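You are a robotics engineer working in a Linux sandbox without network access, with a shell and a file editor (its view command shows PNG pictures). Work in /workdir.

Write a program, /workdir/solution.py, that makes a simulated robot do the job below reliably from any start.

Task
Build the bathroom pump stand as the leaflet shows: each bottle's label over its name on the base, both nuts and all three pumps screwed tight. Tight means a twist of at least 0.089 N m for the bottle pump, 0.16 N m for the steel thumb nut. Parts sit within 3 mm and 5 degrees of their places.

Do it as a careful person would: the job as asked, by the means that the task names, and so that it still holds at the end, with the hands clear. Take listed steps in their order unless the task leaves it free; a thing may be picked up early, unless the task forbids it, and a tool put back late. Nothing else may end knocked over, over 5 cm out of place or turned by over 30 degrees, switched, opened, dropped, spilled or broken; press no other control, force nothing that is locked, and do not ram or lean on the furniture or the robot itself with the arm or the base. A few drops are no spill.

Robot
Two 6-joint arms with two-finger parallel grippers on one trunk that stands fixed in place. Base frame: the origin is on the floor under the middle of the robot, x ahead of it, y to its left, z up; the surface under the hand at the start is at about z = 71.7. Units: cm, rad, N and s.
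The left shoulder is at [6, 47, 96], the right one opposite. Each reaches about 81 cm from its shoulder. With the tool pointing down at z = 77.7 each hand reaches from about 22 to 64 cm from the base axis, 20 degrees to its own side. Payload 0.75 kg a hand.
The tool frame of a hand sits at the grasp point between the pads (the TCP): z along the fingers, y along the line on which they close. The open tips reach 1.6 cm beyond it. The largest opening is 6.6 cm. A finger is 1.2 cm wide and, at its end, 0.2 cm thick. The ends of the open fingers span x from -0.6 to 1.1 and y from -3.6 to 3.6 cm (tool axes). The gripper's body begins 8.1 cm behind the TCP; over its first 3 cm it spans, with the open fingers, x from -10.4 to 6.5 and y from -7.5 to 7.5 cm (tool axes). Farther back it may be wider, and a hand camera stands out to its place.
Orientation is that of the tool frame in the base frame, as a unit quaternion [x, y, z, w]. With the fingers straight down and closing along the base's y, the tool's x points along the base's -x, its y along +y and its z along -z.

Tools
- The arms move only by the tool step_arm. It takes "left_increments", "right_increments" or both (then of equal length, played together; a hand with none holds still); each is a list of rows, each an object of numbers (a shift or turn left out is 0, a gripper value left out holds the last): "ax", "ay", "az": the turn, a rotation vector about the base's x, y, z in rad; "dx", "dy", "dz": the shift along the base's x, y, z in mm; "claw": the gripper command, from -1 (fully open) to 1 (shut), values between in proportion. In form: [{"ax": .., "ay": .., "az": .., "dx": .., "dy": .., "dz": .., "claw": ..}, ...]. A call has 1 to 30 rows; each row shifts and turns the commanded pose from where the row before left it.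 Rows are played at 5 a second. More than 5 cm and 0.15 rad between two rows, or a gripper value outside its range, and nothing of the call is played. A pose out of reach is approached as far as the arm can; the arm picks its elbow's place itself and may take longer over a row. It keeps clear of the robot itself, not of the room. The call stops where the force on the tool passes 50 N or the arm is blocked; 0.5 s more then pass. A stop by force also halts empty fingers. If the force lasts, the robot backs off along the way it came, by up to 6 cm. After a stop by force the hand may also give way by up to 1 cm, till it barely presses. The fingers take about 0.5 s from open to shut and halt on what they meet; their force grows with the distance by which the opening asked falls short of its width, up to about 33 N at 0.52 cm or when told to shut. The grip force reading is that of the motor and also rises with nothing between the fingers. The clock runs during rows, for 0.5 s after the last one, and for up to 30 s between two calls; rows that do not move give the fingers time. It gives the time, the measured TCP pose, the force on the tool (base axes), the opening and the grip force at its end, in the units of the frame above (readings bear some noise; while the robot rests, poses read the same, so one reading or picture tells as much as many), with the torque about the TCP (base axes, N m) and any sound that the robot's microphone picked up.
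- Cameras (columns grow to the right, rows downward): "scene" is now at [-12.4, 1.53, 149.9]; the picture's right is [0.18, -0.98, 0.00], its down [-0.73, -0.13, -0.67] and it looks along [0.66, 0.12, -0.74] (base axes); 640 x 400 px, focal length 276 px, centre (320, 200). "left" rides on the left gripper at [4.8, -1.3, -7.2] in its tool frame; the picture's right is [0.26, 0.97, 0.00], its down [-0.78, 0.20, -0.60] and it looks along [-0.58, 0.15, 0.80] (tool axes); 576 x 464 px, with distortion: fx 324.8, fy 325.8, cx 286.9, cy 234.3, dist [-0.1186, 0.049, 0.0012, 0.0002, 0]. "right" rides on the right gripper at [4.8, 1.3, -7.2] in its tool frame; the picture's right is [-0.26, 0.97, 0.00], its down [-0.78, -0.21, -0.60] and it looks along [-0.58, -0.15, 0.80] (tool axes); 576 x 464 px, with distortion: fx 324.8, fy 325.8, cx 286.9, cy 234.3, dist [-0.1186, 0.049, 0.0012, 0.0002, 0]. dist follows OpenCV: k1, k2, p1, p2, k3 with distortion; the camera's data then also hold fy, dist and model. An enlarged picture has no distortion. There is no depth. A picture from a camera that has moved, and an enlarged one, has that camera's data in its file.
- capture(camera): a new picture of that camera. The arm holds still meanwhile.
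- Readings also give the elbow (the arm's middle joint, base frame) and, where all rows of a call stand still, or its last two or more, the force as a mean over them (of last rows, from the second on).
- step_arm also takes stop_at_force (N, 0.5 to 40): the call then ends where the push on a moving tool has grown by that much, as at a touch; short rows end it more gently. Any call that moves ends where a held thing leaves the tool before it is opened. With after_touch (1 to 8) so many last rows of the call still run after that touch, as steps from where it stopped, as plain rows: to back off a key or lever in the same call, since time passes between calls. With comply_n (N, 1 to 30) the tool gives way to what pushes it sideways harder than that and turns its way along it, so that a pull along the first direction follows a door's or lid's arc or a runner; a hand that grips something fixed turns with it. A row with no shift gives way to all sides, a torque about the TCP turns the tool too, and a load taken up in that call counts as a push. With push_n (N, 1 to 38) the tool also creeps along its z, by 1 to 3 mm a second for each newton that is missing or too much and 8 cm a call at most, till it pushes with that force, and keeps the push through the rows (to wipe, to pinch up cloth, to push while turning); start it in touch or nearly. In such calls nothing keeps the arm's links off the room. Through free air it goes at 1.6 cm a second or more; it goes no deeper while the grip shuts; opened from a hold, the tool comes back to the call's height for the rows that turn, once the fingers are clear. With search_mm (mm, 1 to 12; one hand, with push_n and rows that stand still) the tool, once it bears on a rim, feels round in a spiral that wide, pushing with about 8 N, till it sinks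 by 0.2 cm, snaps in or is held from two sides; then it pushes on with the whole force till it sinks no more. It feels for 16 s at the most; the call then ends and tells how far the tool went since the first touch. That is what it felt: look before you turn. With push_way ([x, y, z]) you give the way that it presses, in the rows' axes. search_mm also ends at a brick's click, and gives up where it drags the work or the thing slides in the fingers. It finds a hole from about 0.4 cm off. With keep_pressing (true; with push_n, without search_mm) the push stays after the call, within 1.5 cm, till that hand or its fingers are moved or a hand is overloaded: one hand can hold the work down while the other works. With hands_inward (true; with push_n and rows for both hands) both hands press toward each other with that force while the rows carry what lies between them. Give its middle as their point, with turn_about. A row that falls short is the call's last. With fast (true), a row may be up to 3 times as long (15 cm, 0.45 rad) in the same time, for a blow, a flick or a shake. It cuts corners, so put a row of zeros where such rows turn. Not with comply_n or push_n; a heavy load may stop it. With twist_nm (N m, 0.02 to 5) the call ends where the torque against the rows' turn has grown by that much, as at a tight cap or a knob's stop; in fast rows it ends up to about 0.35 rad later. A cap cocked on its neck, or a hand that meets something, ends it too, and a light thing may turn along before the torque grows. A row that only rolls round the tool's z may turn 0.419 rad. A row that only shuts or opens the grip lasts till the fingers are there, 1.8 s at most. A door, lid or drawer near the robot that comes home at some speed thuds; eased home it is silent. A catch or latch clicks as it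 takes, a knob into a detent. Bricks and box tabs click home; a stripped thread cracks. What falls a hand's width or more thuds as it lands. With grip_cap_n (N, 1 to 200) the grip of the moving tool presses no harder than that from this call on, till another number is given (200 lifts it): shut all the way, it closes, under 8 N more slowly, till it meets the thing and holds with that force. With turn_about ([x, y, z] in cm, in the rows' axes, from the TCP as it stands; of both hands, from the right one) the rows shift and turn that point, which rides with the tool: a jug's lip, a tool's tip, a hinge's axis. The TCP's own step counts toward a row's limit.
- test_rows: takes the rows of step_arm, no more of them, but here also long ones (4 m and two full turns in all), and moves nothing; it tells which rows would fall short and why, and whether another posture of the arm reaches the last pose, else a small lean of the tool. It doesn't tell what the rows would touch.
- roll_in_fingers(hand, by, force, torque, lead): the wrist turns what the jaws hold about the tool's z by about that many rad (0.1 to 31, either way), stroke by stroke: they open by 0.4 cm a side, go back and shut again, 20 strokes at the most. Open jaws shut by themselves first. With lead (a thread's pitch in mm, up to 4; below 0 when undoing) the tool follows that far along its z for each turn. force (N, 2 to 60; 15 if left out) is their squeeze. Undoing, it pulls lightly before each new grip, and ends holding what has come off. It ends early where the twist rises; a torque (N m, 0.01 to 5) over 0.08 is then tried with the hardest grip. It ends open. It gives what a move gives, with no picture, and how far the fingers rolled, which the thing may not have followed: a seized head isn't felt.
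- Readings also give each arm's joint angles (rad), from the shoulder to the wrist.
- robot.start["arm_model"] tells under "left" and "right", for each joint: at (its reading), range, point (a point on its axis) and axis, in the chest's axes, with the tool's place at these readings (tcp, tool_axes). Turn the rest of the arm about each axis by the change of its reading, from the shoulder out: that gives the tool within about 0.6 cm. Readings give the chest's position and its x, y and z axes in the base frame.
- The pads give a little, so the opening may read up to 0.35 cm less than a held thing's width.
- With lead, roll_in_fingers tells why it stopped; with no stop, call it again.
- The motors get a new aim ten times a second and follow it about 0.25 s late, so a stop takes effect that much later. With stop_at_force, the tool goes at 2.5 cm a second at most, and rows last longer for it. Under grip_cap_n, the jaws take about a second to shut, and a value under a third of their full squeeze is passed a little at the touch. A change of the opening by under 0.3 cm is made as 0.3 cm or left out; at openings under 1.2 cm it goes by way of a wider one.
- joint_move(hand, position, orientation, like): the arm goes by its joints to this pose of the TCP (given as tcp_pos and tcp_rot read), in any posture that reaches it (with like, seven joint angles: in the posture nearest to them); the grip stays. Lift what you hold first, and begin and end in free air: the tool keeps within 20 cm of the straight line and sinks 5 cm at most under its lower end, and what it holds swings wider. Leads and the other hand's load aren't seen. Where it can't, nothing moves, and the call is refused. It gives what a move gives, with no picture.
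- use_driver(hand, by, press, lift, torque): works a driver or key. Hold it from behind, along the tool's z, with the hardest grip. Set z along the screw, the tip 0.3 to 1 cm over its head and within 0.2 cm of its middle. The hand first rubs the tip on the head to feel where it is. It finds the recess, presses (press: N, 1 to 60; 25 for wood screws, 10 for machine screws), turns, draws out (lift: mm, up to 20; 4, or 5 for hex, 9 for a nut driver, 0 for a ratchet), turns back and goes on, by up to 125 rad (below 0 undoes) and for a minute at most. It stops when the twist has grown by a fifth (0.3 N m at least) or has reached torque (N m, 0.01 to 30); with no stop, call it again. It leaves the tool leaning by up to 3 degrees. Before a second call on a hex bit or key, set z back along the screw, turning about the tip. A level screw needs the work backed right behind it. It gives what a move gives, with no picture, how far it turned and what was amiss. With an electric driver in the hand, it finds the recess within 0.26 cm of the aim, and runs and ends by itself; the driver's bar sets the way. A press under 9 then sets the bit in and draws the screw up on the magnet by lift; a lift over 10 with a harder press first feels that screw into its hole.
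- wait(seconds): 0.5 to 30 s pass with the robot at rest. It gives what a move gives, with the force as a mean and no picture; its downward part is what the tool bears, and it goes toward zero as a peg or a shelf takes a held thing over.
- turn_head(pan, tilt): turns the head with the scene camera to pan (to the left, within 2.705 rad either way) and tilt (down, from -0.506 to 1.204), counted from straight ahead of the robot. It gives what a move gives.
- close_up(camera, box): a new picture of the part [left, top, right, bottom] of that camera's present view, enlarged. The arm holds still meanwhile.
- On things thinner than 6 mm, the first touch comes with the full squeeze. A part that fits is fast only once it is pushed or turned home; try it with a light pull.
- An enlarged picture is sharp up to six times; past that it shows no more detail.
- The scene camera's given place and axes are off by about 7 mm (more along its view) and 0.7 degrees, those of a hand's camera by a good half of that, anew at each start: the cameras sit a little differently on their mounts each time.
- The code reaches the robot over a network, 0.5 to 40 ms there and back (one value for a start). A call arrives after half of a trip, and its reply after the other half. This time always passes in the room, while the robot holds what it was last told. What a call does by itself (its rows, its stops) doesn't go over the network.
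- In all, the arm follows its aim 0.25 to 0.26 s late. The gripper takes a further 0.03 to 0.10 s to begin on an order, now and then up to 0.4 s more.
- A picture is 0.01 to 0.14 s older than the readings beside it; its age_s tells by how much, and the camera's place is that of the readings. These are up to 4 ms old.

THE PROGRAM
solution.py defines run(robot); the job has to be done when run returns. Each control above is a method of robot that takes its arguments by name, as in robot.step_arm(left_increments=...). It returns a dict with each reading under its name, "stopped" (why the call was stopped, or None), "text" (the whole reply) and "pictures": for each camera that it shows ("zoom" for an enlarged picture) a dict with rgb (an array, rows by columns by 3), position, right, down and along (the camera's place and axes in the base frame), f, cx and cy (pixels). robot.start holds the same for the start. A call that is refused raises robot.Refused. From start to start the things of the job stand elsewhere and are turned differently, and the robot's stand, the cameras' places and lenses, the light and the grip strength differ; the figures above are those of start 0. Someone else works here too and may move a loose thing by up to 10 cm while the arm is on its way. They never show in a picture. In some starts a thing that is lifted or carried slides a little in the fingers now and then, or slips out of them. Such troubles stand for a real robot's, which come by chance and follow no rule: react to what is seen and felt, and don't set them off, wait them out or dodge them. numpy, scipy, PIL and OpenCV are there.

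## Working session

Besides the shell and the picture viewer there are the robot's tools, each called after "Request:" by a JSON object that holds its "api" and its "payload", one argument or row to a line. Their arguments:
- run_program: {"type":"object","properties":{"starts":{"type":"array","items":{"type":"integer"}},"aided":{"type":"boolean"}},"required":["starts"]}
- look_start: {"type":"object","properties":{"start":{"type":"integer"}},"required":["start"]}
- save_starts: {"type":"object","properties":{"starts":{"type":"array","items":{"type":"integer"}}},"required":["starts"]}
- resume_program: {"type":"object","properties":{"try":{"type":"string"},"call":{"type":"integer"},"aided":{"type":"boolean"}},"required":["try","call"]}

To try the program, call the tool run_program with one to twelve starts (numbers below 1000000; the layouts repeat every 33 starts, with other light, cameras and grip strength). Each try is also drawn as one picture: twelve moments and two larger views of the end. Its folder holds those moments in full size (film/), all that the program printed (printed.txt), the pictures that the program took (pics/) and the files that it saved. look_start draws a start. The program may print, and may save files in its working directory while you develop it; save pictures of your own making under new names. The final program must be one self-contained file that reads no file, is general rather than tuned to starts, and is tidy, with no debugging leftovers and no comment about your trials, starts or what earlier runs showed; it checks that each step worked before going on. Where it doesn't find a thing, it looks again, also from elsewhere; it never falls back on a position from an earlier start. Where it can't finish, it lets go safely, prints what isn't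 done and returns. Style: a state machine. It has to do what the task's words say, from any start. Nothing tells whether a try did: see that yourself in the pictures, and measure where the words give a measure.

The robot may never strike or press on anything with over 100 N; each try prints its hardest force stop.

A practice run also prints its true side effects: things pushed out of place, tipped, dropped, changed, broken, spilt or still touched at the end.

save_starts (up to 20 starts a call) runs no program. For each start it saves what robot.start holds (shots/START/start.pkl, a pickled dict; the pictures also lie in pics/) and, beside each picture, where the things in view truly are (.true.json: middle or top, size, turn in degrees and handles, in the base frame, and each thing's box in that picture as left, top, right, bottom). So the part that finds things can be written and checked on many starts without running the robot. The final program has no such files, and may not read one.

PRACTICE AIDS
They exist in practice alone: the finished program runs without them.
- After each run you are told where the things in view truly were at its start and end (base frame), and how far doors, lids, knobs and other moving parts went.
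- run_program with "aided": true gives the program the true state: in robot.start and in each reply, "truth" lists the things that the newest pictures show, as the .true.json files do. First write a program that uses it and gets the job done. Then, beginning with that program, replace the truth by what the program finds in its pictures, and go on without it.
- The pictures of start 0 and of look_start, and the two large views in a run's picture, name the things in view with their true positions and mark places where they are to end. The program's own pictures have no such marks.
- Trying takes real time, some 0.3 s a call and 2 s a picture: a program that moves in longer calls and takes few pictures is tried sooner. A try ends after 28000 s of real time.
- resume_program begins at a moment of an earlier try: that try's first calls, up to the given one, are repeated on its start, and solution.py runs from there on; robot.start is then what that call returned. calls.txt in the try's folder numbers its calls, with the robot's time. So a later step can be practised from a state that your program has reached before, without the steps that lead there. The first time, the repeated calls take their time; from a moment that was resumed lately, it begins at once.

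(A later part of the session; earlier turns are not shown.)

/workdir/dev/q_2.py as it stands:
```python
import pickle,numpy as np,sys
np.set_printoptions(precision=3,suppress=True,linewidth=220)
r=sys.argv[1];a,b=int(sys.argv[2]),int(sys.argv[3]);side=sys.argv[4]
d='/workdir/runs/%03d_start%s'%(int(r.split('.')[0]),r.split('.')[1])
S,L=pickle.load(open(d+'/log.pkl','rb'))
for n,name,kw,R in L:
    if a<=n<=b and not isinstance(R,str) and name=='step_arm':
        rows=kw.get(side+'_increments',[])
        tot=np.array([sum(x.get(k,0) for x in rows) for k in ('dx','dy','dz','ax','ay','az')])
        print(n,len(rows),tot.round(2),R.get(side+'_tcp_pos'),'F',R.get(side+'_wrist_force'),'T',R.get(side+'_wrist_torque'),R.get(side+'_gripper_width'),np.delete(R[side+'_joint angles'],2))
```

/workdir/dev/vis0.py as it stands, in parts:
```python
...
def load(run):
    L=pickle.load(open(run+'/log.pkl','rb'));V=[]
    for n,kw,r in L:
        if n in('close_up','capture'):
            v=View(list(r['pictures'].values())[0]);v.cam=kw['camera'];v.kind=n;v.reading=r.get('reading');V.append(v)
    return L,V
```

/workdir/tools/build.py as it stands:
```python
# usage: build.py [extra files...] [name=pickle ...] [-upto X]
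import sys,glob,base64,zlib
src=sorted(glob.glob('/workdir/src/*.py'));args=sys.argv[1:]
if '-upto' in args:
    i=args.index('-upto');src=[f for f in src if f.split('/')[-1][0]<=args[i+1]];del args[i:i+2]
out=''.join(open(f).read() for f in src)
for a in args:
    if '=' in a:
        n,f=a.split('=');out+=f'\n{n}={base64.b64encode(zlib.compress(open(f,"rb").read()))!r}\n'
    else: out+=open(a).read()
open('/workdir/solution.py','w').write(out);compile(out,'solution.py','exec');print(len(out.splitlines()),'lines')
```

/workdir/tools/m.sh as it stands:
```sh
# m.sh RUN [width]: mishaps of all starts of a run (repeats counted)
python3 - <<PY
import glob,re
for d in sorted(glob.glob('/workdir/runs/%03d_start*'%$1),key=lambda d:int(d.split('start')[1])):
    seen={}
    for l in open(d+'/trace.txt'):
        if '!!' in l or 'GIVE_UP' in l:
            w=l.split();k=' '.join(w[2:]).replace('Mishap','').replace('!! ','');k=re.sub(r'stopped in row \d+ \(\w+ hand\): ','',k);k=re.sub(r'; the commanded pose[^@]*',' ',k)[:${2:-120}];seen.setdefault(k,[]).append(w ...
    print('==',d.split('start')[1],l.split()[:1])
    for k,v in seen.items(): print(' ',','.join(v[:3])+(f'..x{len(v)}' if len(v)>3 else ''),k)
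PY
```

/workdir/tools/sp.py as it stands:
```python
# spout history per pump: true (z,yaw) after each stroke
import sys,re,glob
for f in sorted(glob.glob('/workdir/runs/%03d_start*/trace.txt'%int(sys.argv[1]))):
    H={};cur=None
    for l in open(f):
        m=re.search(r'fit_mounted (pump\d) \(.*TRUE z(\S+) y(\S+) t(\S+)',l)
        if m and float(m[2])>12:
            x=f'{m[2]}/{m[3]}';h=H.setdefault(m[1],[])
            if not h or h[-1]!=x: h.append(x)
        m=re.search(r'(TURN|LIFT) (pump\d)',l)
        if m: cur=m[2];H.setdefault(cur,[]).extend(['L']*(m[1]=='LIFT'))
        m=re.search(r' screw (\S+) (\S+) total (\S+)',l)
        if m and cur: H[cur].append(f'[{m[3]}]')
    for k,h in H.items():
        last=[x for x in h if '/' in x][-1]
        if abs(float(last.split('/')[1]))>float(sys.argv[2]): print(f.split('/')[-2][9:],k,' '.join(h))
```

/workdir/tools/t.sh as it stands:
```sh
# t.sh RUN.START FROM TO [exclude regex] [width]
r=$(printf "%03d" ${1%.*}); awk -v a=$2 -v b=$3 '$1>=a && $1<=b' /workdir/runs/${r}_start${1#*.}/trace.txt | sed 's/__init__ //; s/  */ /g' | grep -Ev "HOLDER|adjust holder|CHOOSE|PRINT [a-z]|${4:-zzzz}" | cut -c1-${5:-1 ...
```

```bash
cd /workdir && python3 tools/build.py dev/trace.py; for r in 055_start363 053_start352; do echo == $r; n=$(grep -n "left the tool" runs/$r/trace.txt | head -1 | cut -d: -f1); grep -E '!!' runs/$r/trace.txt | head -3 | cut -c1-160; sed -n "$((n-14)),$((n+1))p" runs/$r/trace.txt | grep -v 'fit<' | cut -c1-180; done; echo; grep -h "left the tool" runs/05*/trace.txt runs/065*/trace.txt | awk '{print $4,$5}' | sed 's/[0-9]$//' | sort | uniq -c; sed -n 1,54p src/h_eyes.py
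```

```text
3252 lines
== 055_start363
 246    316 !! GRASP nut0 Mishap("the nut isn't where it was") @ grasp
 426    493 !! CARRY nut1 Mishap('stopped in row 6 (right hand): the held thing left the tool; the commanded pose is now the measured one') @ play<follow<glide<
 441    507 !! EXAMINE nut1 Mishap("the nut isn't where it was thought") @ examine
 413    475  find leaflet(68,18) holder(49,-18) base(29,7) nut1(47,-41) pump0(36,-12) pump1(56,-9) pump2(55,-23) 
 413    475  find leaflet(68,18) holder(49,-18) base(29,7) nut1(47,-41) pump0(36,-12) pump1(56,-9) pump2(55,-23) 
 413    475 CHOOSE nut0
 413    475  route nut1 r w2.4 t40 o2.2 c0.1 @47,-41 -> r w2.4 t40 o2.2 c0.7 slot-12 
 413    475 GRASP nut1
 416    481  adjust nut1 True (46.75,-40.84,71.56 y-0.0 t0.1) ERR[-0.65 -0.24 -0.14] y93 t0 
 417    482  steer 0 steps, miss d[0.08 0.11 -0.01|0.0 0.2 0.3] 
 422    488  steer 4 steps, miss d[0.12 0.02 -0.03|0.5 -0.3 -0.2] 
 423    489  set_opening right 0.0 -> 2.35 grip31.8 
 424    491 CARRY nut1
 425    491  see_load (46.84,-40.83,74.47 y-0.1 t0.2) ERR[-0.66 -0.23 -0.03] y93 t0 open2.35 
 426    493 !! CARRY nut1 Mishap('stopped in row 6 (right hand): the held thing left the tool; the commanded pose is now the measured one') @ play<follow<glide<_travel<travel<carry
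 426    493 PRINT carry: stopped in row 6 (right hand): the held thing left the tool; the commanded pose is now the measured one
== 053_start352
 461    494 !! EXAMINE nut0 Mishap("the nut isn't where it was thought") @ examine
 473    508 !! EXAMINE nut0 Mishap("the nut isn't where it was thought") @ examine
 512    562 !! EXAMINE nut0 Mishap("the nut isn't where it was thought") @ examine

      1 CARRY holder
      1 CARRY nut
      1 CARRY pump
      2 GRASP body
      3 GRASP conditioner
      1 GRASP nut
      1 GRASP plate
      1 GRASP pump
      1 GRASP shampoo
      1 TURN pump
      3 carry: stopped
      9 grasp: stopped
      1 turn: stopped


# ---------------------------------------------------------------------------------------------
# Going along the ways
# ---------------------------------------------------------------------------------------------

class Driver:
    """Moves the arms along planned ways, one at a time while the other is parked."""

    PADS, LEEWAY = shift(PAD_X / 2, 0, 1), np.array([0.04, 0.04, 0.11, 0.025, 0.025, 0.025])

    def __init__(self, rig, planner):
        self.rig, self.planner = rig, planner

    @staticmethod
    def pass_through(arm, tool, offsets):
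        """Goes straight from one shift of this tool pose to the next."""
        corners, path = [arm.tool] + [pose(offset) @ tool for offset in offsets], []
        for a, b in zip(corners, corners[1:]):
            path += path[-1:] + arm.line(a, b, np.clip(norm(b[:3, 3] - a[:3, 3]) / 4, 0.6, 1.8))
        arm.follow(path)

    def withdraw(self, arm):
        """Draws the hand out to free air; where no way is known, lifts it with the joints that have play."""
        way = self.planner.escape(arm)
        if way:
            self.pass_through(arm, arm.tool, way)
        else:
            slope = arm.jacobian(arm.q) * np.c_[[1, 1, 1, 15, 15, 15]]
            stiffness = np.diag(np.where(arm.slack(arm.q)[:6] < 0.1, 1e4, 10))
            arm.follow(arm.sweep(arm.q, arm.q + 4 * np.linalg.solve(slope.T @ slope + stiffness, slope[2]), 1.0))

    def get_clear(self, arm):
        obstacles = self.planner.world.solids(arm.load and arm.load.thing)
        if self.planner.room(arm, arm.q, arm.opening, obstacles, load=arm.load) < 0.6 * FREE:
            self.withdraw(arm)

    def park(self, arm):
        if np.abs(arm.q - PARK).max() > 0.2:
            self._travel(arm, PARK)

    def travel(self, arm, q):
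        for other in self.rig.arms:
            if other is not arm:
                self.park(other)
        self._travel(arm, q)

    def _travel(self, arm, q):
        self.get_clear(arm)
        postures = q is not None and (self.planner.travel(arm, q) or self.planner.travel(arm, q, 1.8))
        if not postures:
            raise Mishap("the arm finds no free way")
        arm.glide(postures)
sed: invalid option -- '1'
Usage: sed [OPTION]... {script-only-if-no-other-script} [input-file]...

  -n, --quiet, --silent
                 suppress automatic printing of pattern space
      --debug
                 annotate program execution
  -e script, --expression=script
                 add the script to the commands to be executed
  -f script-file, --file=script-file
                 add the contents of script-file to the commands to be executed
  --follow-symlinks
                 follow symlinks when processing in place
  -i[SUFFIX], --in-place[=SUFFIX]
                 edit files in place (makes backup if SUFFIX supplied)
  -l N, --line-length=N
                 specify the desired line-wrap length for the 'l' command
  --posix
                 disable all GNU extensions.
  -E, -r, --regexp-extended
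                 use extended regular expressions in the script
                 (for portability use POSIX -E).
  -s, --separate
                 consider files as separate rather than as a single,
                 continuous long stream.
      --sandbox
                 operate in sandbox mode (disable e/r/w commands).
  -u, --unbuffered
                 load minimal amounts of data from the input files and flush
                 the output buffers more often
  -z, --null-data
                 separate lines by NUL characters
      --help     display this help and exit
      --version  output version information and exit

If no -e, --expression, -f, or --file option is given, then the first
non-option argument is taken as the sed script to interpret.  All
remaining arguments are names of input files; if no input files are
specified, then the standard input is read.

GNU sed home page: <https://www.gnu.org/software/sed/>.
General help using GNU software: <https://www.gnu.org/gethelp/>.
```

```bash
cd /workdir; python3 dev/q_2.py 55.363 424 427 right | cut -c1-200; python3 - <<'EOF'
import pickle,numpy as np
np.set_printoptions(precision=1,suppress=True,linewidth=200)
S,L=pickle.load(open('/workdir/runs/055_start363/log.pkl','rb'))
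R={n:(kw,r) for n,name,kw,r in L}
p=np.array(R[424][1]['right_tcp_pos'])
for x in R[426][0]['right_increments']:
    p=p+np.array([x.get(k,0) for k in('dx','dy','dz')])/10;print(p,end=' ')
EOF
echo; sh tools/t.sh 53.352 425 462 'fit<' | cut -c1-180
```

```text
424 8 [-0.26 -0.07 35.98 -0.   -0.01 -0.  ] [48.23, -40.94, 76.46] F [12.5, -0.5, -6.5] T [-0.05, -0.19, 0.11] 2.35 [-0.023  0.934  1.237  0.36   1.553 -2.712]
426 23 [-207.97  598.85  141.17    0.47   -0.28   -1.29] [48.29, -40.36, 87.4] F [-12.1, -1.3, -0.3] T [-0.06, -0.05, -0.14] 0.0 [-0.007  0.712  1.248  0.358  1.712 -2.599]
427 1 [0 0 0 0 0 0] [48.31, -40.68, 87.39] F [-13.8, -0.6, 0.8] T [-0.14, -0.12, -0.09] 1.2 [-0.016  0.716  1.243  0.36   1.719 -2.602]
[ 48.7 -40.9  78.4] [ 48.7 -40.7  81.7] [ 48.4 -40.6  85.1] [ 48.2 -40.8  86.8] [ 48.2 -39.4  87.1] [ 48.7 -36.7  88.6] [ 49.2 -32.6  91. ] [ 49.2 -28.3  93.9] [ 48.6 -24.   97.3] [ 47.3 -19.7 101. ] [ 46.  -17.  103.7] [ 45.2 -15.7 105.1] [ 45.6 -13.9 104.1] [ 45.5 -10.9 103.2] [ 44.7  -6.3 101.7] [ 43.3  -1.6 100.1] [41.3  2.9 98.4] [38.7  7.3 96.6] [35.5 11.6 94.7] [31.8 15.4 92.7] [28.9 17.8 91.3] [27.4 18.9 90.6] [27.4 18.9 90.6] 
 426 448 see_load (35.33,14.78,88.35 y83.9 t0.3) ERR[ 0.33 -0.12 0.05] y-109 t2 open2.32 
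 426 448 SEAT nut0
 428 448 see_stand (34.33,3.23,72.18 y84.2 t0.0) ERR[ 0.33 -0.17 0.08] y84 t0 drift[0. 0. 0.] 0.00 
 430 449 see_load (35.55,14.60,86.93 y84.0 t1.2) ERR[ 0.36 -0.19 0.13] y-109 t2 open2.32 
 432 449 see_stand (34.33,3.22,72.18 y84.2 t0.0) ERR[ 0.33 -0.18 0.08] y84 t0 drift[0. 0. 0.] 0.00 
 433 451 steer 1 steps, miss d[-0.01 0.01 0.02|-0.7 0.8 0.1] 
 434 452 press miss d[0.02 0.02 0.78|-1.3 0.4 0.6] F[-7.1, -17.1, 8.6] 
 434 452 lower to -0.10 at 0.68 
 435 454 press miss d[0.01 0.06 -0.13|-0.5 0.8 0.2] F[3.1, 10.8, -4.7] 
 435 454 lower to 1.80 at 1.67 
 436 454 see_load (35.50,14.81,86.99 y84.5 t1.7) ERR[ 0.32 -0.18 0.09] y-108 t2 open2.32 
 438 454 see_stand (34.33,3.23,72.18 y84.2 t0.0) ERR[ 0.33 -0.17 0.08] y84 t0 drift[0. 0. 0.] 0.00 
 442 458 steer 4 steps, miss d[-0.07 -0.01 0.01|-1.4 1.5 0.3] 
 443 459 press miss d[-0.01 -0.00 0.79|-1.2 1.5 -0.3] F[-4.8, -9.7, 8.0] 
 443 459 lower to -0.10 at 0.69 
 444 461 press miss d[-0.04 -0.00 -0.15|-1.0 1.6 0.1] F[0.8, 4.5, -6.1] 
 444 461 lower to 1.80 at 1.65 
 445 461 see_load (35.46,14.75,86.96 y84.3 t2.4) ERR[ 0.28 -0.23 0.16] y-108 t2 open2.32 
 447 461 see_stand (34.33,3.23,72.18 y84.2 t0.0) ERR[ 0.33 -0.17 0.08] y84 t0 drift[0. 0. 0.] 0.00 
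 449 463 steer 2 steps, miss d[0.06 0.00 0.10|-1.4 0.8 -1.5] 
 450 465 press miss d[-0.01 0.26 0.92|0.6 -0.2 0.2] F[5.3, 17.0, -0.8] 
 450 465 lower to -0.10 at 0.82 
 451 480 feel_in -0.46 clock: 479.6 left_tcp_pos: [16.43, 60.84, 108.0] left_tcp_rot: [-0.439, 0.898, 0.002, -0.014] left_wrist_force: [-1.4, 0.0, -0.
 451 480 RELEASE nut0
 456 483 see_stand (34.21,3.14,72.18 y83.6 t0.0) ERR[ 0.21 -0.26 0.08] y84 t0 drift[-0.01 -0.11 -0. ] -0.01 
 456 483 fit_mounted nut0 None TRUE z12.5 y141 t0 
 456 483 EXAMINE nut0
 461 494 fit_mounted nut0 None TRUE z12.5 y141 t0 
 461 494 examine nut0 None w0.00 frontTrue 
 461 494 !! EXAMINE nut0 Mishap("the nut isn't where it was thought") @ examine
 461 494 RECOVER nut0
 462 498 REVIEW nut0
```

```bash
cd /workdir && python3 tools/build.py dev/trace.py
```

```text
3252 lines
```

Request:
{"api": "run_program", "payload": {
  "starts": [441,442,443,444,445,446,447,448,449,450,451,452],
  "aided": true
}}

```text
start 441: the program ran to its end; ended at 1175 s after 1072 calls; force stops 0; side effects: none; picture: runs/068_start441/film.png
truly, at the start (base frame, cm): pump stand base middle [37.4, 5.2, 78.6], turned -96.0 degrees; square shampoo bottle middle [53.1, 40.1, 78.4], turned -52.0 degrees; square conditioner bottle middle [24.5, 24.6, 78.4], turned 110.0 degrees; square body wash bottle middle [38.8, 33.0, 78.4], turned -154.0 degrees; collar plate middle [48.4, 1.5, 73.5], turned -96.0 degrees; bottle pump middle [33.6, -18.2, 73.2], turned 105.0 degrees; bottle pump middle [32.6, -57.7, 73.2], turned 142.0 degrees; bottle pump middle [28.7, -18.2, 73.2], turned -87.0 degrees; steel thumb nut middle [45.5, -28.5, 72.4], turned 162.0 degrees; steel thumb nut middle [36.5, -21.9, 72.4], turned 114.0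 degrees; wooden pump holder middle [27.7, -44.3, 82.9], turned 91.0 degrees; pump stand leaflet middle [63.2, -23.7, 84.9], turned -99.0 degrees; wooden plate rest middle [48.4, 1.5, 72.5], turned -96.0 degrees
truly, at the end (base frame, cm): pump stand base middle [36.8, 5.2, 78.6], turned -97.0 degrees; square shampoo bottle middle [37.5, 11.4, 79.2], turned -98.0 degrees; square conditioner bottle middle [36.7, 5.2, 79.2], turned -98.0 degrees; square body wash bottle middle [36.0, -0.9, 79.2], turned -98.0 degrees; collar plate middle [36.8, 5.2, 84.0], turned -97.0 degrees; bottle pump middle [36.1, 5.3, 81.9], turned -95.0 degrees; bottle pump middle [36.8, 11.4, 81.9], turned -96.0 degrees; bottle pump middle [35.3, -0.9, 81.9], turned -97.0 degrees; steel thumb nut middle [38.1, 16.6, 84.9], turned -80.0 degrees; steel thumb nut middle [35.4, -6.2, 84.9], turned 12.0 degrees; wooden pump holder middle [27.7, -44.3, 82.9], turned 91.0 degrees
calls 1072 clock 1174 cpu 149 mishaps 0 PRINT The pump stand is built.

start 442: the program ran to its end; ended at 1239 s after 1083 calls; force stops 0; side effects: none; picture: runs/068_start442/film.png
truly, at the start (base frame, cm): pump stand base middle [32.4, 4.0, 79.3], turned -92.0 degrees; square shampoo bottle middle [45.7, 33.0, 79.1], turned -156.0 degrees; square conditioner bottle middle [30.7, 37.5, 79.1], turned -158.0 degrees; square body wash bottle middle [32.7, 29.9, 79.1], turned 113.0 degrees; collar plate middle [44.3, 4.0, 74.2], turned -80.0 degrees; bottle pump middle [50.2, -17.5, 74.7], turned 5.0 degrees; bottle pump middle [39.9, -18.8, 73.7], turned -94.0 degrees; bottle pump middle [42.5, -32.9, 74.7], turned 168.0 degrees; steel thumb nut middle [22.6, 1.4, 73.1], turned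 151.0 degrees; steel thumb nut middle [30.8, -14.7, 73.1], turned 55.0 degrees; wooden pump holder middle [45.6, -21.7, 77.8], turned -80.0 degrees; wooden plate rest middle [44.3, 4.0, 73.2], turned -80.0 degrees; pump stand leaflet middle [65.3, 2.0, 85.7], turned -74.0 degrees
truly, at the end (base frame, cm): pump stand base middle [32.2, 4.3, 79.3], turned -92.0 degrees; square shampoo bottle middle [32.4, 10.5, 79.9], turned -91.0 degrees; square conditioner bottle middle [32.2, 4.3, 79.9], turned -92.0 degrees; square body wash bottle middle [32.0, -1.9, 79.9], turned -93.0 degrees; collar plate middle [32.3, 4.2, 84.7], turned -92.0 degrees; bottle pump middle [31.7, 4.8, 82.6], turned -135.0 degrees; bottle pump middle [31.3, -1.9, 82.6], turned -92.0 degrees; bottle pump middle [46.3, -51.0, 73.9], turned -31.0 degrees; steel thumb nut middle [32.6, 15.8, 85.6], turned 52.0 degrees; steel thumb nut middle [31.8, -7.2, 85.6], turned -44.0 degrees
calls 1083 clock 1238 cpu 259 mishaps 4 PRINT Not done: the pump isn't in place

start 443: the program ran to its end; ended at 1384 s after 1236 calls; force stops 0; side effects: none; picture: runs/068_start443/film.png
truly, at the start (base frame, cm): pump stand base middle [30.0, 10.4, 79.6], turned 95.0 degrees; square shampoo bottle middle [24.4, 29.8, 79.4], turned -6.0 degrees; square conditioner bottle middle [40.9, 48.0, 79.4], turned 86.0 degrees; square body wash bottle middle [42.7, 25.3, 79.4], turned -119.0 degrees; collar plate middle [43.3, 5.2, 74.5], turned -68.0 degrees; bottle pump middle [39.7, -25.1, 73.9], turned -143.0 degrees; bottle pump middle [37.7, -13.0, 75.0], turned -22.0 degrees; bottle pump middle [42.0, -18.1, 75.0], turned -174.0 degrees; steel thumb nut middle [36.7, -18.0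, 73.4], turned 152.0 degrees; steel thumb nut middle [35.7, -6.5, 73.4], turned -22.0 degrees; wooden pump holder middle [44.5, -23.1, 78.1], turned -97.0 degrees; wooden plate rest middle [43.3, 5.2, 73.5], turned -68.0 degrees; pump stand leaflet middle [69.4, 7.2, 85.9], turned -87.0 degrees
truly, at the end (base frame, cm): pump stand base middle [30.0, 11.3, 79.6], turned 88.0 degrees; square shampoo bottle middle [29.7, 5.1, 80.2], turned 86.0 degrees; square conditioner bottle middle [30.0, 11.3, 80.2], turned 86.0 degrees; square body wash bottle middle [30.3, 17.5, 80.2], turned 86.0 degrees; collar plate middle [30.0, 11.3, 85.0], turned -93.0 degrees; bottle pump middle [30.4, 5.1, 82.9], turned 89.0 degrees; bottle pump middle [30.7, 11.3, 82.9], turned 88.0 degrees; bottle pump middle [31.0, 17.5, 82.9], turned 87.0 degrees; steel thumb nut middle [30.5, 22.8, 85.9], turned -132.0 degrees; steel thumb nut middle [29.5, -0.2, 85.9], turned 61.0 degrees
calls 1236 clock 1383 cpu 188 mishaps 0 PRINT The pump stand is built.

start 444: the program ran to its end; ended at 1294 s after 1163 calls; force stops 0; side effects: none; picture: runs/068_start444/film.png
truly, at the start (base frame, cm): pump stand base middle [25.4, 18.8, 78.1], turned 128.0 degrees; square shampoo bottle middle [34.6, 64.2, 77.9], turned -173.0 degrees; square conditioner bottle middle [43.8, 47.9, 78.1], turned 90.0 degrees; square body wash bottle middle [40.9, 38.6, 75.1], turned 30.0 degrees; collar plate middle [41.4, 29.1, 73.0], turned -60.0 degrees; bottle pump middle [45.0, -13.3, 73.5], turned 169.0 degrees; bottle pump middle [41.8, -27.1, 72.6], turned 114.0 degrees; bottle pump middle [55.3, -24.9, 72.6], turned -45.0 degrees; steel thumb nut middle [46.8, 11.3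, 71.9], turned 114.0 degrees; steel thumb nut middle [58.7, 12.5, 71.9], turned -106.0 degrees; wooden plate rest middle [41.2, 29.8, 72.0], turned -61.0 degrees; pump stand leaflet middle [62.3, 33.1, 84.4], turned -59.0 degrees; wooden pump holder middle [49.0, -12.1, 76.6], turned -78.0 degrees
truly, at the end (base frame, cm): pump stand base middle [29.7, 13.6, 78.1], turned 128.0 degrees; square shampoo bottle middle [33.5, 8.8, 78.7], turned 127.0 degrees; square conditioner bottle middle [29.7, 13.6, 78.7], turned 127.0 degrees; square body wash bottle middle [25.9, 18.5, 78.7], turned 127.0 degrees; collar plate middle [29.6, 13.6, 83.5], turned -52.0 degrees; bottle pump middle [30.2, 14.1, 81.4], turned 128.0 degrees; bottle pump middle [34.0, 9.2, 81.4], turned 129.0 degrees; bottle pump middle [26.4, 18.9, 81.4], turned 129.0 degrees; steel thumb nut middle [36.8, 4.6, 84.4], turned -126.0 degrees; steel thumb nut middle [22.6, 22.7, 84.4], turned 15.0 degrees
calls 1163 clock 1294 cpu 197 mishaps 3 PRINT The pump stand is built.

start 445: the program ran to its end; ended at 1263 s after 1150 calls; force stops 0; side effects: none; picture: runs/068_start445/film.png
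truly, at the start (base frame, cm): pump stand base middle [25.7, 12.7, 79.2], turned -114.0 degrees; square shampoo bottle middle [23.1, 62.2, 79.0], turned -80.0 degrees; square conditioner bottle middle [34.5, 36.1, 79.0], turned -70.0 degrees; square body wash bottle middle [47.1, 57.3, 79.0], turned -17.0 degrees; collar plate middle [49.7, 18.0, 74.1], turned -81.0 degrees; bottle pump middle [34.3, -23.0, 73.8], turned 52.0 degrees; bottle pump middle [60.1, -14.2, 73.8], turned -153.0 degrees; bottle pump middle [35.1, -11.8, 73.8], turned 179.0 degrees; steel thumb nut middle [61.2, -21.7, 73.0], turned -140.0 degrees; steel thumb nut middle [36.2, -39.8, 73.0], turned -71.0 degrees; wooden pump holder middle [52.0, -17.2, 77.7], turned -78.0 degrees; wooden plate rest middle [49.7, 18.0, 73.1], turned -81.0 degrees; pump stand leaflet middle [69.9, 18.7, 85.6], turned -82.0 degrees
truly, at the end (base frame, cm): pump stand base middle [27.3, 16.9, 79.2], turned -114.0 degrees; square shampoo bottle middle [29.8, 22.5, 79.8], turned -115.0 degrees; square conditioner bottle middle [27.3, 16.9, 79.8], turned -115.0 degrees; square body wash bottle middle [24.8, 11.2, 79.8], turned -115.0 degrees; collar plate middle [27.3, 17.0, 84.6], turned -114.0 degrees; bottle pump middle [24.2, 11.4, 82.5], turned -112.0 degrees; bottle pump middle [29.1, 22.8, 82.5], turned -113.0 degrees; bottle pump middle [26.7, 17.1, 82.5], turned -113.0 degrees; steel thumb nut middle [31.9, 27.4, 85.5], turned 98.0 degrees; steel thumb nut middle [22.7, 6.3, 85.5], turned 167.0 degrees
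calls 1150 clock 1262 cpu 155 mishaps 0 PRINT The pump stand is built.

start 446: the program ran to its end; ended at 1303 s after 1187 calls; force stops 0; side effects: none; picture: runs/068_start446/film.png
truly, at the start (base frame, cm): pump stand base middle [41.1, 8.7, 78.1], turned -79.0 degrees; square shampoo bottle middle [48.8, 28.4, 77.9], turned 119.0 degrees; square conditioner bottle middle [34.2, 33.6, 77.9], turned 29.0 degrees; square body wash bottle middle [48.3, 41.5, 77.9], turned 167.0 degrees; collar plate middle [54.4, 11.2, 73.0], turned -79.0 degrees; bottle pump middle [39.3, -12.7, 72.4], turned 1.0 degrees; bottle pump middle [58.4, -26.3, 73.5], turned -98.0 degrees; bottle pump middle [47.2, 3.9, 72.4], turned 162.0 degrees; steel thumb nut middle [27.9, 5.4, 71.9], turned -24.0 degrees; steel thumb nut middle [70.2, -29.8, 71.9], turned -113.0 degrees; wooden plate rest middle [54.4, 11.2, 72.0], turned -79.0 degrees; wooden pump holder middle [51.5, -24.7, 76.6], turned -74.0 degrees; pump stand leaflet middle [69.2, 18.0, 84.5], turned -80.0 degrees
truly, at the end (base frame, cm): pump stand base middle [40.4, 9.0, 78.1], turned -81.0 degrees; square shampoo bottle middle [39.5, 15.1, 78.7], turned -82.0 degrees; square conditioner bottle middle [40.4, 9.0, 78.7], turned -82.0 degrees; square body wash bottle middle [41.3, 2.8, 78.7], turned -83.0 degrees; collar plate middle [40.4, 8.9, 83.5], turned 99.0 degrees; bottle pump middle [40.7, 2.7, 81.4], turned -81.0 degrees; bottle pump middle [38.8, 15.0, 81.4], turned -81.0 degrees; bottle pump middle [39.7, 8.8, 81.4], turned -81.0 degrees; steel thumb nut middle [42.1, -2.4, 84.4], turned -111.0 degrees; steel thumb nut middle [38.6, 20.3, 84.4], turned 158.0 degrees
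calls 1187 clock 1302 cpu 178 mishaps 1 PRINT The pump stand is built.

start 447: the program ran to its end; ended at 1352 s after 1242 calls; force stops 0; side effects: none; picture: runs/068_start447/film.png
truly, at the start (base frame, cm): pump stand base middle [36.6, -9.4, 78.2], turned -101.0 degrees; square shampoo bottle middle [25.9, 15.5, 78.0], turned -89.0 degrees; square conditioner bottle middle [53.0, 43.3, 78.0], turned 126.0 degrees; square body wash bottle middle [51.9, 26.5, 78.0], turned 104.0 degrees; collar plate middle [49.8, 7.2, 73.1], turned -96.0 degrees; bottle pump middle [62.3, -18.5, 73.6], turned -40.0 degrees; bottle pump middle [48.0, -41.2, 72.8], turned -151.0 degrees; bottle pump middle [69.5, -21.0, 72.4], turned 32.0 degrees; steel thumb nut middle [37.2, -37.5, 72.0], turned -149.0 degrees; wooden plate rest middle [49.8, 7.2, 72.1], turned -96.0 degrees; wooden pump holder middle [60.4, -28.6, 76.7], turned -74.0 degrees; pump stand leaflet middle [71.6, 8.0, 84.6], turned -74.0 degrees
truly, at the end (base frame, cm): pump stand base middle [36.4, -9.4, 78.2], turned -101.0 degrees; square shampoo bottle middle [37.6, -3.3, 78.8], turned -102.0 degrees; square conditioner bottle middle [36.4, -9.4, 78.8], turned -102.0 degrees; square body wash bottle middle [35.3, -15.5, 78.8], turned -102.0 degrees; collar plate middle [36.5, -9.5, 83.6], turned -101.0 degrees; bottle pump middle [36.9, -3.1, 81.5], turned -101.0 degrees; bottle pump middle [34.6, -15.3, 81.5], turned -102.0 degrees; bottle pump middle [35.8, -9.3, 81.5], turned -99.0 degrees; steel thumb nut middle [38.6, 1.9, 84.5], turned -154.0 degrees; steel thumb nut middle [34.3, -20.7, 84.5], turned 163.0 degrees
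calls 1242 clock 1352 cpu 153 mishaps 2 PRINT The pump stand is built.

start 448: the program ran to its end; ended at 1170 s after 1059 calls; force stops 0; side effects: none; picture: runs/068_start448/film.png
truly, at the start (base frame, cm): pump stand base middle [35.5, 21.1, 78.8], turned -104.0 degrees; square shampoo bottle middle [48.3, 23.4, 78.6], turned 103.0 degrees; square conditioner bottle middle [49.8, 37.8, 78.6], turned 98.0 degrees; square body wash bottle middle [47.5, 46.7, 78.6], turned 92.0 degrees; collar plate middle [48.8, -1.3, 73.7], turned -83.0 degrees; bottle pump middle [59.2, -25.1, 73.1], turned 77.0 degrees; bottle pump middle [26.8, -1.6, 73.1], turned 143.0 degrees; bottle pump middle [36.0, -13.7, 73.1], turned 11.0 degrees; steel thumb nut middle [32.9, -20.8, 72.6], turned 47.0 degrees; steel thumb nut middle [28.7, -6.5, 72.6], turned -164.0 degrees; wooden plate rest middle [48.8, -1.3, 72.7], turned -83.0 degrees; wooden pump holder middle [53.2, -34.8, 83.1], turned 99.0 degrees
truly, at the end (base frame, cm): pump stand base middle [34.6, 21.3, 78.8], turned -104.0 degrees; square shampoo bottle middle [36.1, 27.3, 79.4], turned -105.0 degrees; square conditioner bottle middle [34.6, 21.3, 79.4], turned -105.0 degrees; square body wash bottle middle [33.2, 15.3, 79.4], turned -105.0 degrees; collar plate middle [34.7, 21.3, 84.2], turned -104.0 degrees; bottle pump middle [35.4, 27.5, 82.1], turned -104.0 degrees; bottle pump middle [33.9, 21.5, 82.1], turned -104.0 degrees; bottle pump middle [32.5, 15.4, 82.1], turned -104.0 degrees; steel thumb nut middle [37.3, 32.5, 85.1], turned -156.0 degrees; steel thumb nut middle [31.9, 10.1, 85.1], turned 91.0 degrees
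calls 1059 clock 1169 cpu 120 mishaps 0 PRINT The pump stand is built.

start 449: the program ran to its end; ended at 1123 s after 1095 calls; force stops 0; side effects: none; picture: runs/068_start449/film.png
truly, at the start (base frame, cm): pump stand base middle [33.4, 5.7, 79.3], turned -90.0 degrees; square shampoo bottle middle [44.2, 24.2, 79.0], turned 177.0 degrees; square conditioner bottle middle [49.2, 38.8, 79.0], turned -34.0 degrees; square body wash bottle middle [31.9, 48.3, 79.0], turned -146.0 degrees; collar plate middle [48.2, 6.0, 74.2], turned -82.0 degrees; bottle pump middle [46.8, -18.3, 73.6], turned -108.0 degrees; bottle pump middle [42.1, -43.9, 73.6], turned 166.0 degrees; bottle pump middle [36.3, -35.2, 73.6], turned 29.0 degrees; steel thumb nut middle [38.0, -17.4, 73.0], turned -180.0 degrees; steel thumb nut middle [30.6, -38.8, 73.0], turned -167.0 degrees; wooden pump holder middle [49.0, -30.4, 77.7], turned -82.0 degrees; wooden plate rest middle [48.2, 6.0, 73.1], turned -82.0 degrees; pump stand leaflet middle [73.8, -1.5, 85.6], turned -91.0 degrees
truly, at the end (base frame, cm): pump stand base middle [33.1, 5.9, 79.3], turned -90.0 degrees; square shampoo bottle middle [33.1, 12.1, 79.8], turned -92.0 degrees; square conditioner bottle middle [33.1, 5.9, 79.8], turned -92.0 degrees; square body wash bottle middle [33.0, -0.3, 79.8], turned -92.0 degrees; collar plate middle [33.2, 5.8, 84.6], turned -90.0 degrees; bottle pump middle [32.4, -0.1, 82.6], turned -106.0 degrees; bottle pump middle [32.5, 12.1, 82.6], turned -89.0 degrees; bottle pump middle [32.4, 5.9, 82.6], turned -89.0 degrees; steel thumb nut middle [33.0, -5.6, 85.6], turned 83.0 degrees; steel thumb nut middle [33.2, 17.4, 85.6], turned 123.0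 degrees
calls 1095 clock 1122 cpu 107 mishaps 0 PRINT The pump stand is built.

start 450: the program ran to its end; ended at 1387 s after 1296 calls; force stops 0; side effects: none; picture: runs/068_start450/film.png
truly, at the start (base frame, cm): pump stand base middle [40.9, 5.5, 78.3], turned 99.0 degrees; square shampoo bottle middle [31.6, 4.6, 78.1], turned -97.0 degrees; square conditioner bottle middle [36.2, 26.3, 78.1], turned -107.0 degrees; square body wash bottle middle [45.0, 34.9, 78.1], turned 56.0 degrees; collar plate middle [50.2, 8.8, 73.2], turned -76.0 degrees; bottle pump middle [66.5, -36.6, 72.8], turned 111.0 degrees; bottle pump middle [45.6, -23.7, 73.1], turned 175.0 degrees; bottle pump middle [40.8, -33.1, 72.7], turned -98.0 degrees; steel thumb nut middle [44.4, -33.0, 72.1], turned -74.0 degrees; steel thumb nut middle [46.1, -24.6, 72.1], turned 18.0 degrees; wooden plate rest middle [50.2, 8.8, 72.2], turned -76.0 degrees; wooden pump holder middle [60.0, -22.4, 76.8], turned -87.0 degrees; pump stand leaflet middle [73.2, 3.8, 84.6], turned -74.0 degrees
truly, at the end (base frame, cm): pump stand base middle [40.6, 5.5, 78.3], turned 99.0 degrees; square shampoo bottle middle [41.5, -0.6, 78.9], turned 97.0 degrees; square conditioner bottle middle [40.6, 5.5, 78.9], turned 98.0 degrees; square body wash bottle middle [39.7, 11.7, 78.9], turned 97.0 degrees; collar plate middle [40.7, 5.4, 83.7], turned -81.0 degrees; bottle pump middle [40.4, 11.8, 81.6], turned 100.0 degrees; bottle pump middle [41.3, 5.6, 81.6], turned 99.0 degrees; bottle pump middle [42.2, -0.7, 81.6], turned 82.0 degrees; steel thumb nut middle [38.9, 16.9, 84.6], turned -147.0 degrees; steel thumb nut middle [42.3, -5.8, 84.6], turned 105.0 degrees
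calls 1296 clock 1386 cpu 159 mishaps 3 PRINT The pump stand is built.

start 451: the program ran to its end; ended at 1251 s after 1159 calls; force stops 0; side effects: none; picture: runs/068_start451/film.png
truly, at the start (base frame, cm): pump stand base middle [34.1, 3.4, 79.0], turned 85.0 degrees; square shampoo bottle middle [44.1, 38.4, 78.8], turned 13.0 degrees; square conditioner bottle middle [25.5, 20.3, 78.8], turned -109.0 degrees; square body wash bottle middle [33.7, 40.7, 78.8], turned 44.0 degrees; collar plate middle [51.7, -2.0, 73.9], turned -75.0 degrees; bottle pump middle [57.5, -17.7, 73.6], turned -63.0 degrees; bottle pump middle [52.0, -29.4, 73.4], turned 27.0 degrees; bottle pump middle [53.2, -42.9, 73.6], turned -57.0 degrees; steel thumb nut middle [45.1, -14.0, 72.8], turned 147.0 degrees; steel thumb nut middle [37.0, -36.3, 72.8], turned 171.0 degrees; wooden pump holder middle [59.1, -31.9, 83.3], turned 105.0 degrees; wooden plate rest middle [51.7, -2.0, 72.9], turned -75.0 degrees; pump stand leaflet middle [68.4, 18.9, 85.4], turned -64.0 degrees
truly, at the end (base frame, cm): pump stand base middle [33.9, 3.5, 79.0], turned 85.0 degrees; square shampoo bottle middle [33.3, -2.7, 79.6], turned 84.0 degrees; square conditioner bottle middle [33.9, 3.5, 79.6], turned 84.0 degrees; square body wash bottle middle [34.5, 9.7, 79.6], turned 83.0 degrees; collar plate middle [33.9, 3.4, 84.4], turned -95.0 degrees; bottle pump middle [34.5, 3.3, 82.3], turned 70.0 degrees; bottle pump middle [35.1, 9.6, 82.3], turned 84.0 degrees; bottle pump middle [34.0, -2.8, 82.3], turned 85.0 degrees; steel thumb nut middle [32.8, -8.0, 85.3], turned -131.0 degrees; steel thumb nut middle [34.9, 14.9, 85.3], turned -129.0 degrees
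calls 1159 clock 1251 cpu 113 mishaps 0 PRINT The pump stand is built.

start 452: the program ran to its end; ended at 1360 s after 1237 calls; force stops 0; side effects: none; picture: runs/068_start452/film.png
truly, at the start (base frame, cm): pump stand base middle [37.1, -2.3, 78.9], turned 105.0 degrees; square shampoo bottle middle [39.7, 26.6, 78.7], turned -78.0 degrees; square conditioner bottle middle [28.7, 19.7, 78.7], turned -159.0 degrees; square body wash bottle middle [47.8, 21.8, 78.7], turned 71.0 degrees; collar plate middle [53.4, 3.4, 73.8], turned -83.0 degrees; bottle pump middle [40.4, -27.7, 73.5], turned -137.0 degrees; bottle pump middle [29.6, -30.1, 73.5], turned 83.0 degrees; bottle pump middle [64.7, -41.2, 73.5], turned -26.0 degrees; steel thumb nut middle [60.3, -12.2, 72.7], turned -17.0 degrees; steel thumb nut middle [36.6, -34.5, 72.7], turned -102.0 degrees; wooden pump holder middle [57.4, -31.6, 77.4], turned -72.0 degrees; wooden plate rest middle [53.4, 3.4, 72.8], turned -83.0 degrees; pump stand leaflet middle [73.1, 0.9, 85.3], turned -85.0 degrees
truly, at the end (base frame, cm): pump stand base middle [37.2, -2.1, 78.9], turned 105.0 degrees; square shampoo bottle middle [38.8, -8.1, 79.5], turned 103.0 degrees; square conditioner bottle middle [37.2, -2.1, 79.5], turned 103.0 degrees; square body wash bottle middle [35.6, 3.9, 79.5], turned 103.0 degrees; collar plate middle [37.2, -2.2, 84.3], turned -75.0 degrees; bottle pump middle [37.9, -1.9, 82.2], turned 104.0 degrees; bottle pump middle [36.3, 4.1, 82.2], turned 106.0 degrees; bottle pump middle [39.4, -7.9, 82.2], turned 104.0 degrees; steel thumb nut middle [34.3, 9.1, 85.2], turned -18.0 degrees; steel thumb nut middle [40.1, -13.2, 85.2], turned -24.0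 degrees
calls 1237 clock 1360 cpu 158 mishaps 0 PRINT The pump stand is built.
```

```bash
cd /workdir; sh tools/m.sh 68 | cut -c1-200; python3 tools/sp.py 68 4; python3 tools/tq.py 68 | awk '{if ($NF<20 || $5!="T") print}'
```

```text
== 441 ['1072']
== 442 ['1083']
  606,616,626 CARRY pump0 ('the arm finds no free way') @ _travel<travel<carry
  824 GRASP pump1 ("the pump isn't where it was") @ grasp
  1082 GIVE_UP -
== 443 ['1236']
== 444 ['1163']
  62,193 EXAMINE shampoo ("the bottle isn't where it was thought") @ examine
  320 GRASP nut0 ("the fingers didn't close on the nut") @ _take_hold<grasp
== 445 ['1150']
== 446 ['1187']
  261 GRASP nut0 ("the nut isn't where it was") @ grasp
== 447 ['1242']
  289 CARRY nut0 ('the held thing left the tool @ play<follow<glide<_travel<travel<carry
  873 GRASP pump0 ("the pump isn't where it was") @ grasp
== 448 ['1059']
== 449 ['1095']
== 450 ['1296']
  904,948 RELEASE pump0 ('the arm has no straight way to its aim') @ line<pass_through<release
  980 TURN pump0 ("the fingers didn't close on the pump") @ turn
== 451 ['1159']
== 452 ['1237']
442 pump2 13.7/-89 L 13.7/1 [4.2] 13.5/138 [7.3] 13.3/-40 [10.5] 13.1/137 [13.7] 12.9/-43
449 pump1 13.8/-15 L 13.8/2 [5.3] 13.5/65 [10.3] 13.1/139 [13.0] 13.0/-15 13.0/-16
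450 pump0 13.7/150 L 13.7/-33 L 13.7/2 13.7/28 L 13.7/1 [5.6] 13.4/46 [8.6] 13.2/-126 [11.7] 13.0/57 [13.2] 12.9/-17
451 pump0 13.7/93 L 13.7/2 [4.1] 13.5/133 [7.0] 13.3/-34 [10.2] 13.1/143 [13.0] 12.9/-15
450 1277 pump2 12.6 T grip19.4 i0.08 base0 slip0 | -1 2 7 13 12 13 13 17 18
```

```bash
cd /workdir && sh tools/t.sh 68.442 700 1083 'fit<|twist|steer|see_|set_op|find|press' | cut -c1-170 | head -130
```

```text
 704 750 fit_mounted pump0 (6.24,-0.03,13.66 y1.2 t1.3) TRUE z13.7 y2 t0 
 704 750 GRIP pump0
 704 750 stroke pump0 r w3.0 t0 o1.4 c0.0 slot6 [-0.8 5. ] for [6.28] 
 707 754 fit_mounted pump0 (6.22,0.07,13.68 y0.4 t0.8) TRUE z13.7 y2 t0 
 720 766 TURN pump0
 729 777 screw 5.28 False total 5.3 tight False idle 0.121 
 734 780 fit_mounted pump0 (6.23,0.02,13.35 y64.7 t0.9) TRUE z13.4 y66 t0 
 734 780 GRIP pump0
 734 780 stroke pump0 l w3.0 t0 o1.4 c0.0 slot6 [-0.6 5.1] for [6.28] 
 739 790 fit_mounted pump0 (6.34,0.01,13.43 y65.0 t0.8) TRUE z13.4 y66 t0 
 741 794 TURN pump0
 748 802 screw 5.10 False total 10.4 tight False idle 0.116 
 753 805 fit_mounted pump0 (6.32,0.01,13.16 y134.8 t1.0) TRUE z13.1 y135 t0 
 753 805 GRIP pump0
 753 805 stroke pump0 l w3.0 t0 o1.4 c0.0 slot6 [-2.6 3.2] for [6.28] 
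 756 809 fit_mounted pump0 (6.35,-0.02,13.04 y134.6 t1.2) TRUE z13.1 y135 t0 
 761 816 TURN pump0
 778 829 screw 2.41 True total 12.8 tight True idle 0.116 
 783 832 fit_mounted pump0 (6.31,-0.01,12.94 y-0.6 t1.0) TRUE z12.9 y0 t0 
 783 832 REVIEW pump0
 791 832 EXAMINE pump2
 796 842 examine pump2 (49.75,-20.32,74.78 y-85.3 t89.4) ERR[ 0.05 -0.07 -0.01] y5 t90 w0.00 frontTrue 
 796 842 route pump2 r w1.6 t20 o1.4 c3.3 @50,-20 -> r w1.6 t15 o1.4 c2.0 @30,-49 cpu9
 796 842 GRASP pump2
 799 858 adjust pump2 True (49.78,-20.30,74.82 y-84.7 t89.5) ERR[ 0.05 -0.04 0.04] y5 t90 
 806 867 CARRY pump2
 811 873 SET_DOWN pump2
 814 876 RELEASE pump2
 817 880 EXAMINE pump2
 821 883 examine pump2 (29.30,-49.03,73.97 y-60.5 t90.1) ERR[-0.01 0.08 0.01] y30 t90 w0.00 frontTrue 
 821 883 route pump1 r w0.4 t33 o2.2 c1.3 @44,-31 -> r w0.4 t30 o2.2 c0.3 @30,-33 cpu7
 821 883 GRASP pump1
 824 897 !! GRASP pump1 Mishap("the pump isn't where it was") @ grasp
 824 897 RECOVER pump1
 825 901 REVIEW pump1
 833 901 EXAMINE pump1
 837 905 examine pump1 (43.81,-30.46,74.69 y78.2 t89.8) ERR[ 0.05 -0.06 -0.05] y168 t90 w0.00 frontTrue 
 837 905 route pump1 r w1.1 t47 o0.8 c3.1 @44,-30 -> r w1.1 t45 o0.8 c1.4 @44,-53 cpu6
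 837 905 GRASP pump1
 840 917 adjust pump1 True (43.92,-30.51,74.71 y78.3 t89.8) ERR[ 0.17 -0.11 -0.03] y168 t90 
 848 927 CARRY pump1
 853 935 SET_DOWN pump1
 856 939 RELEASE pump1
 859 942 EXAMINE pump1
 863 945 examine pump1 (44.32,-52.94,73.98 y-121.6 t90.2) ERR[ 0.05 -0.02 0.06] y-31 t90 w0.00 frontTrue 
 863 945 route pump2 r w3.0 t30 o2.2 c0.2 @29,-49 -> r w3.0 t60 o2.2 c1.6 slot0 
 863 945 GRASP pump2
 866 950 adjust pump2 True (29.32,-49.01,73.99 y-60.4 t89.9) ERR[0.01 0.09 0.02] y30 t90 
 870 957 CARRY pump2
 875 962 SEAT pump2
 888 970 lower to 9.30 at 9.16 
 889 972 lower to 7.60 at 7.48 
 890 976 lower to 1.70 at 1.56 
 891 978 lower to -0.30 at 0.02 
 891 978 RELEASE pump2
 896 981 fit_mounted pump2 (-0.10,-0.07,13.66 y-91.1 t0.7) TRUE z13.7 y-89 t0 
 896 981 GRIP pump2
 896 981 stroke pump2 r w3.0 t0 o1.4 c0.0 slot0 [-5.6 0.2] for [-1.62 4.66] 
 900 986 fit_mounted pump2 (-0.07,-0.00,13.70 y-88.7 t0.5) TRUE z13.7 y-89 t0 
 902 990 LIFT pump2
 904 992 lower to 1.70 at 1.41 
 907 994 SEAT pump2
 919 1001 lower to -0.30 at 0.13 
 919 1001 RELEASE pump2
 924 1005 fit_mounted pump2 (-0.06,-0.10,13.85 y2.1 t0.6) TRUE z13.7 y1 t0 
 924 1005 GRIP pump2
 924 1005 stroke pump2 l w3.0 t0 o1.4 c0.0 slot0 [-1.8 3.9] for [6.28] 
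 928 1013 fit_mounted pump2 (-0.05,-0.05,13.83 y1.2 t0.4) TRUE z13.7 y1 t0 
 940 1025 TURN pump2
 948 1034 screw 4.18 False total 4.2 tight False idle 0.115 
 953 1038 fit_mounted pump2 (0.06,0.02,13.51 y136.1 t0.5) TRUE z13.5 y138 t0 
 953 1038 GRIP pump2
 953 1038 stroke pump2 l w3.0 t0 o1.4 c0.0 slot0 [-2.6 3.1] for [6.28] 
 956 1041 fit_mounted pump2 (-0.01,-0.04,13.45 y138.4 t1.4) TRUE z13.5 y138 t0 
 962 1049 TURN pump2
 967 1054 screw 3.10 False total 7.3 tight False idle 0.115 
 972 1058 fit_mounted pump2 (-0.06,-0.03,13.34 y-39.8 t0.7) TRUE z13.3 y-40 t0 
 972 1058 GRIP pump2
 972 1058 stroke pump2 l w3.0 t0 o1.4 c0.0 slot0 [-2.5 3.2] for [6.28] 
 975 1062 fit_mounted pump2 (-0.02,-0.05,13.16 y-40.1 t1.5) TRUE z13.3 y-40 t0 
 977 1066 TURN pump2
 982 1071 screw 3.20 False total 10.5 tight False idle 0.115 
 987 1075 fit_mounted pump2 (0.05,-0.06,13.22 y137.0 t0.8) TRUE z13.1 y137 t0 
 987 1075 GRIP pump2
 987 1075 stroke pump2 l w3.0 t0 o1.4 c0.0 slot0 [-2.6 3.2] for [6.28] 
 990 1078 fit_mounted pump2 (0.03,-0.03,13.01 y137.4 t1.2) TRUE z13.1 y137 t0 
 992 1083 TURN pump2
1015 1101 screw 3.20 True total 13.7 tight True idle 0.115 
1020 1105 fit_mounted pump2 (-0.02,0.03,12.92 y-42.4 t0.5) TRUE z12.9 y-43 t0 
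1020 1105 REVIEW pump2
1028 1105 route pump1 None cpu7
1028 1105 blockers pump1: [] 
1028 1105 route pump1 bold None cpu8
1028 1105 blockers pump1: [] 
1029 1125 REVIEW -
1038 1125 fit_mounted pump1 None TRUE z12.9 y-43 t0 
1038 1125 EXAMINE pump1
1042 1134 examine pump1 (43.63,-52.51,74.40 y-124.1 t85.8) ERR[-1.14 0.64 -0.41] y-31 t90 w0.00 frontTrue cpu3
1042 1134 route pump1 None cpu9
1042 1134 blockers pump1: [] 
1042 1134 route pump1 bold None cpu9
1042 1134 blockers pump1: [] 
1043 1158 REVIEW -
1052 1158 fit_mounted pump1 None TRUE z12.9 y-43 t0 
1052 1158 EXPLORE pump1
1054 1166 EXPLORE pump1
1056 1171 EXPLORE pump1
1058 1176 EXPLORE pump1
1060 1182 EXPLORE pump1
1063 1192 EXPLORE pump1
1065 1198 EXPLORE pump1
1068 1207 EXPLORE pump1
1068 1207 RECOVER pump1
1069 1213 REVIEW pump1
1078 1213 fit_mounted pump1 None TRUE z12.9 y-43 t0 
1078 1213 EXAMINE pump1
1082 1219 examine pump1 (44.21,-52.92,73.98 y-121.7 t90.0) ERR[-0.06 -0. 0.02] y-31 t90 w0.00 frontTrue 
1082 1219 route pump1 None cpu7
1082 1219 blockers pump1: [] 
1082 1219 route pump1 bold None cpu9
1082 1219 blockers pump1: [] 
1082 1219 GIVE_UP -
1082 1219 FINISH -
1083 1238 PRINT Not done: the pump isn't in place
```

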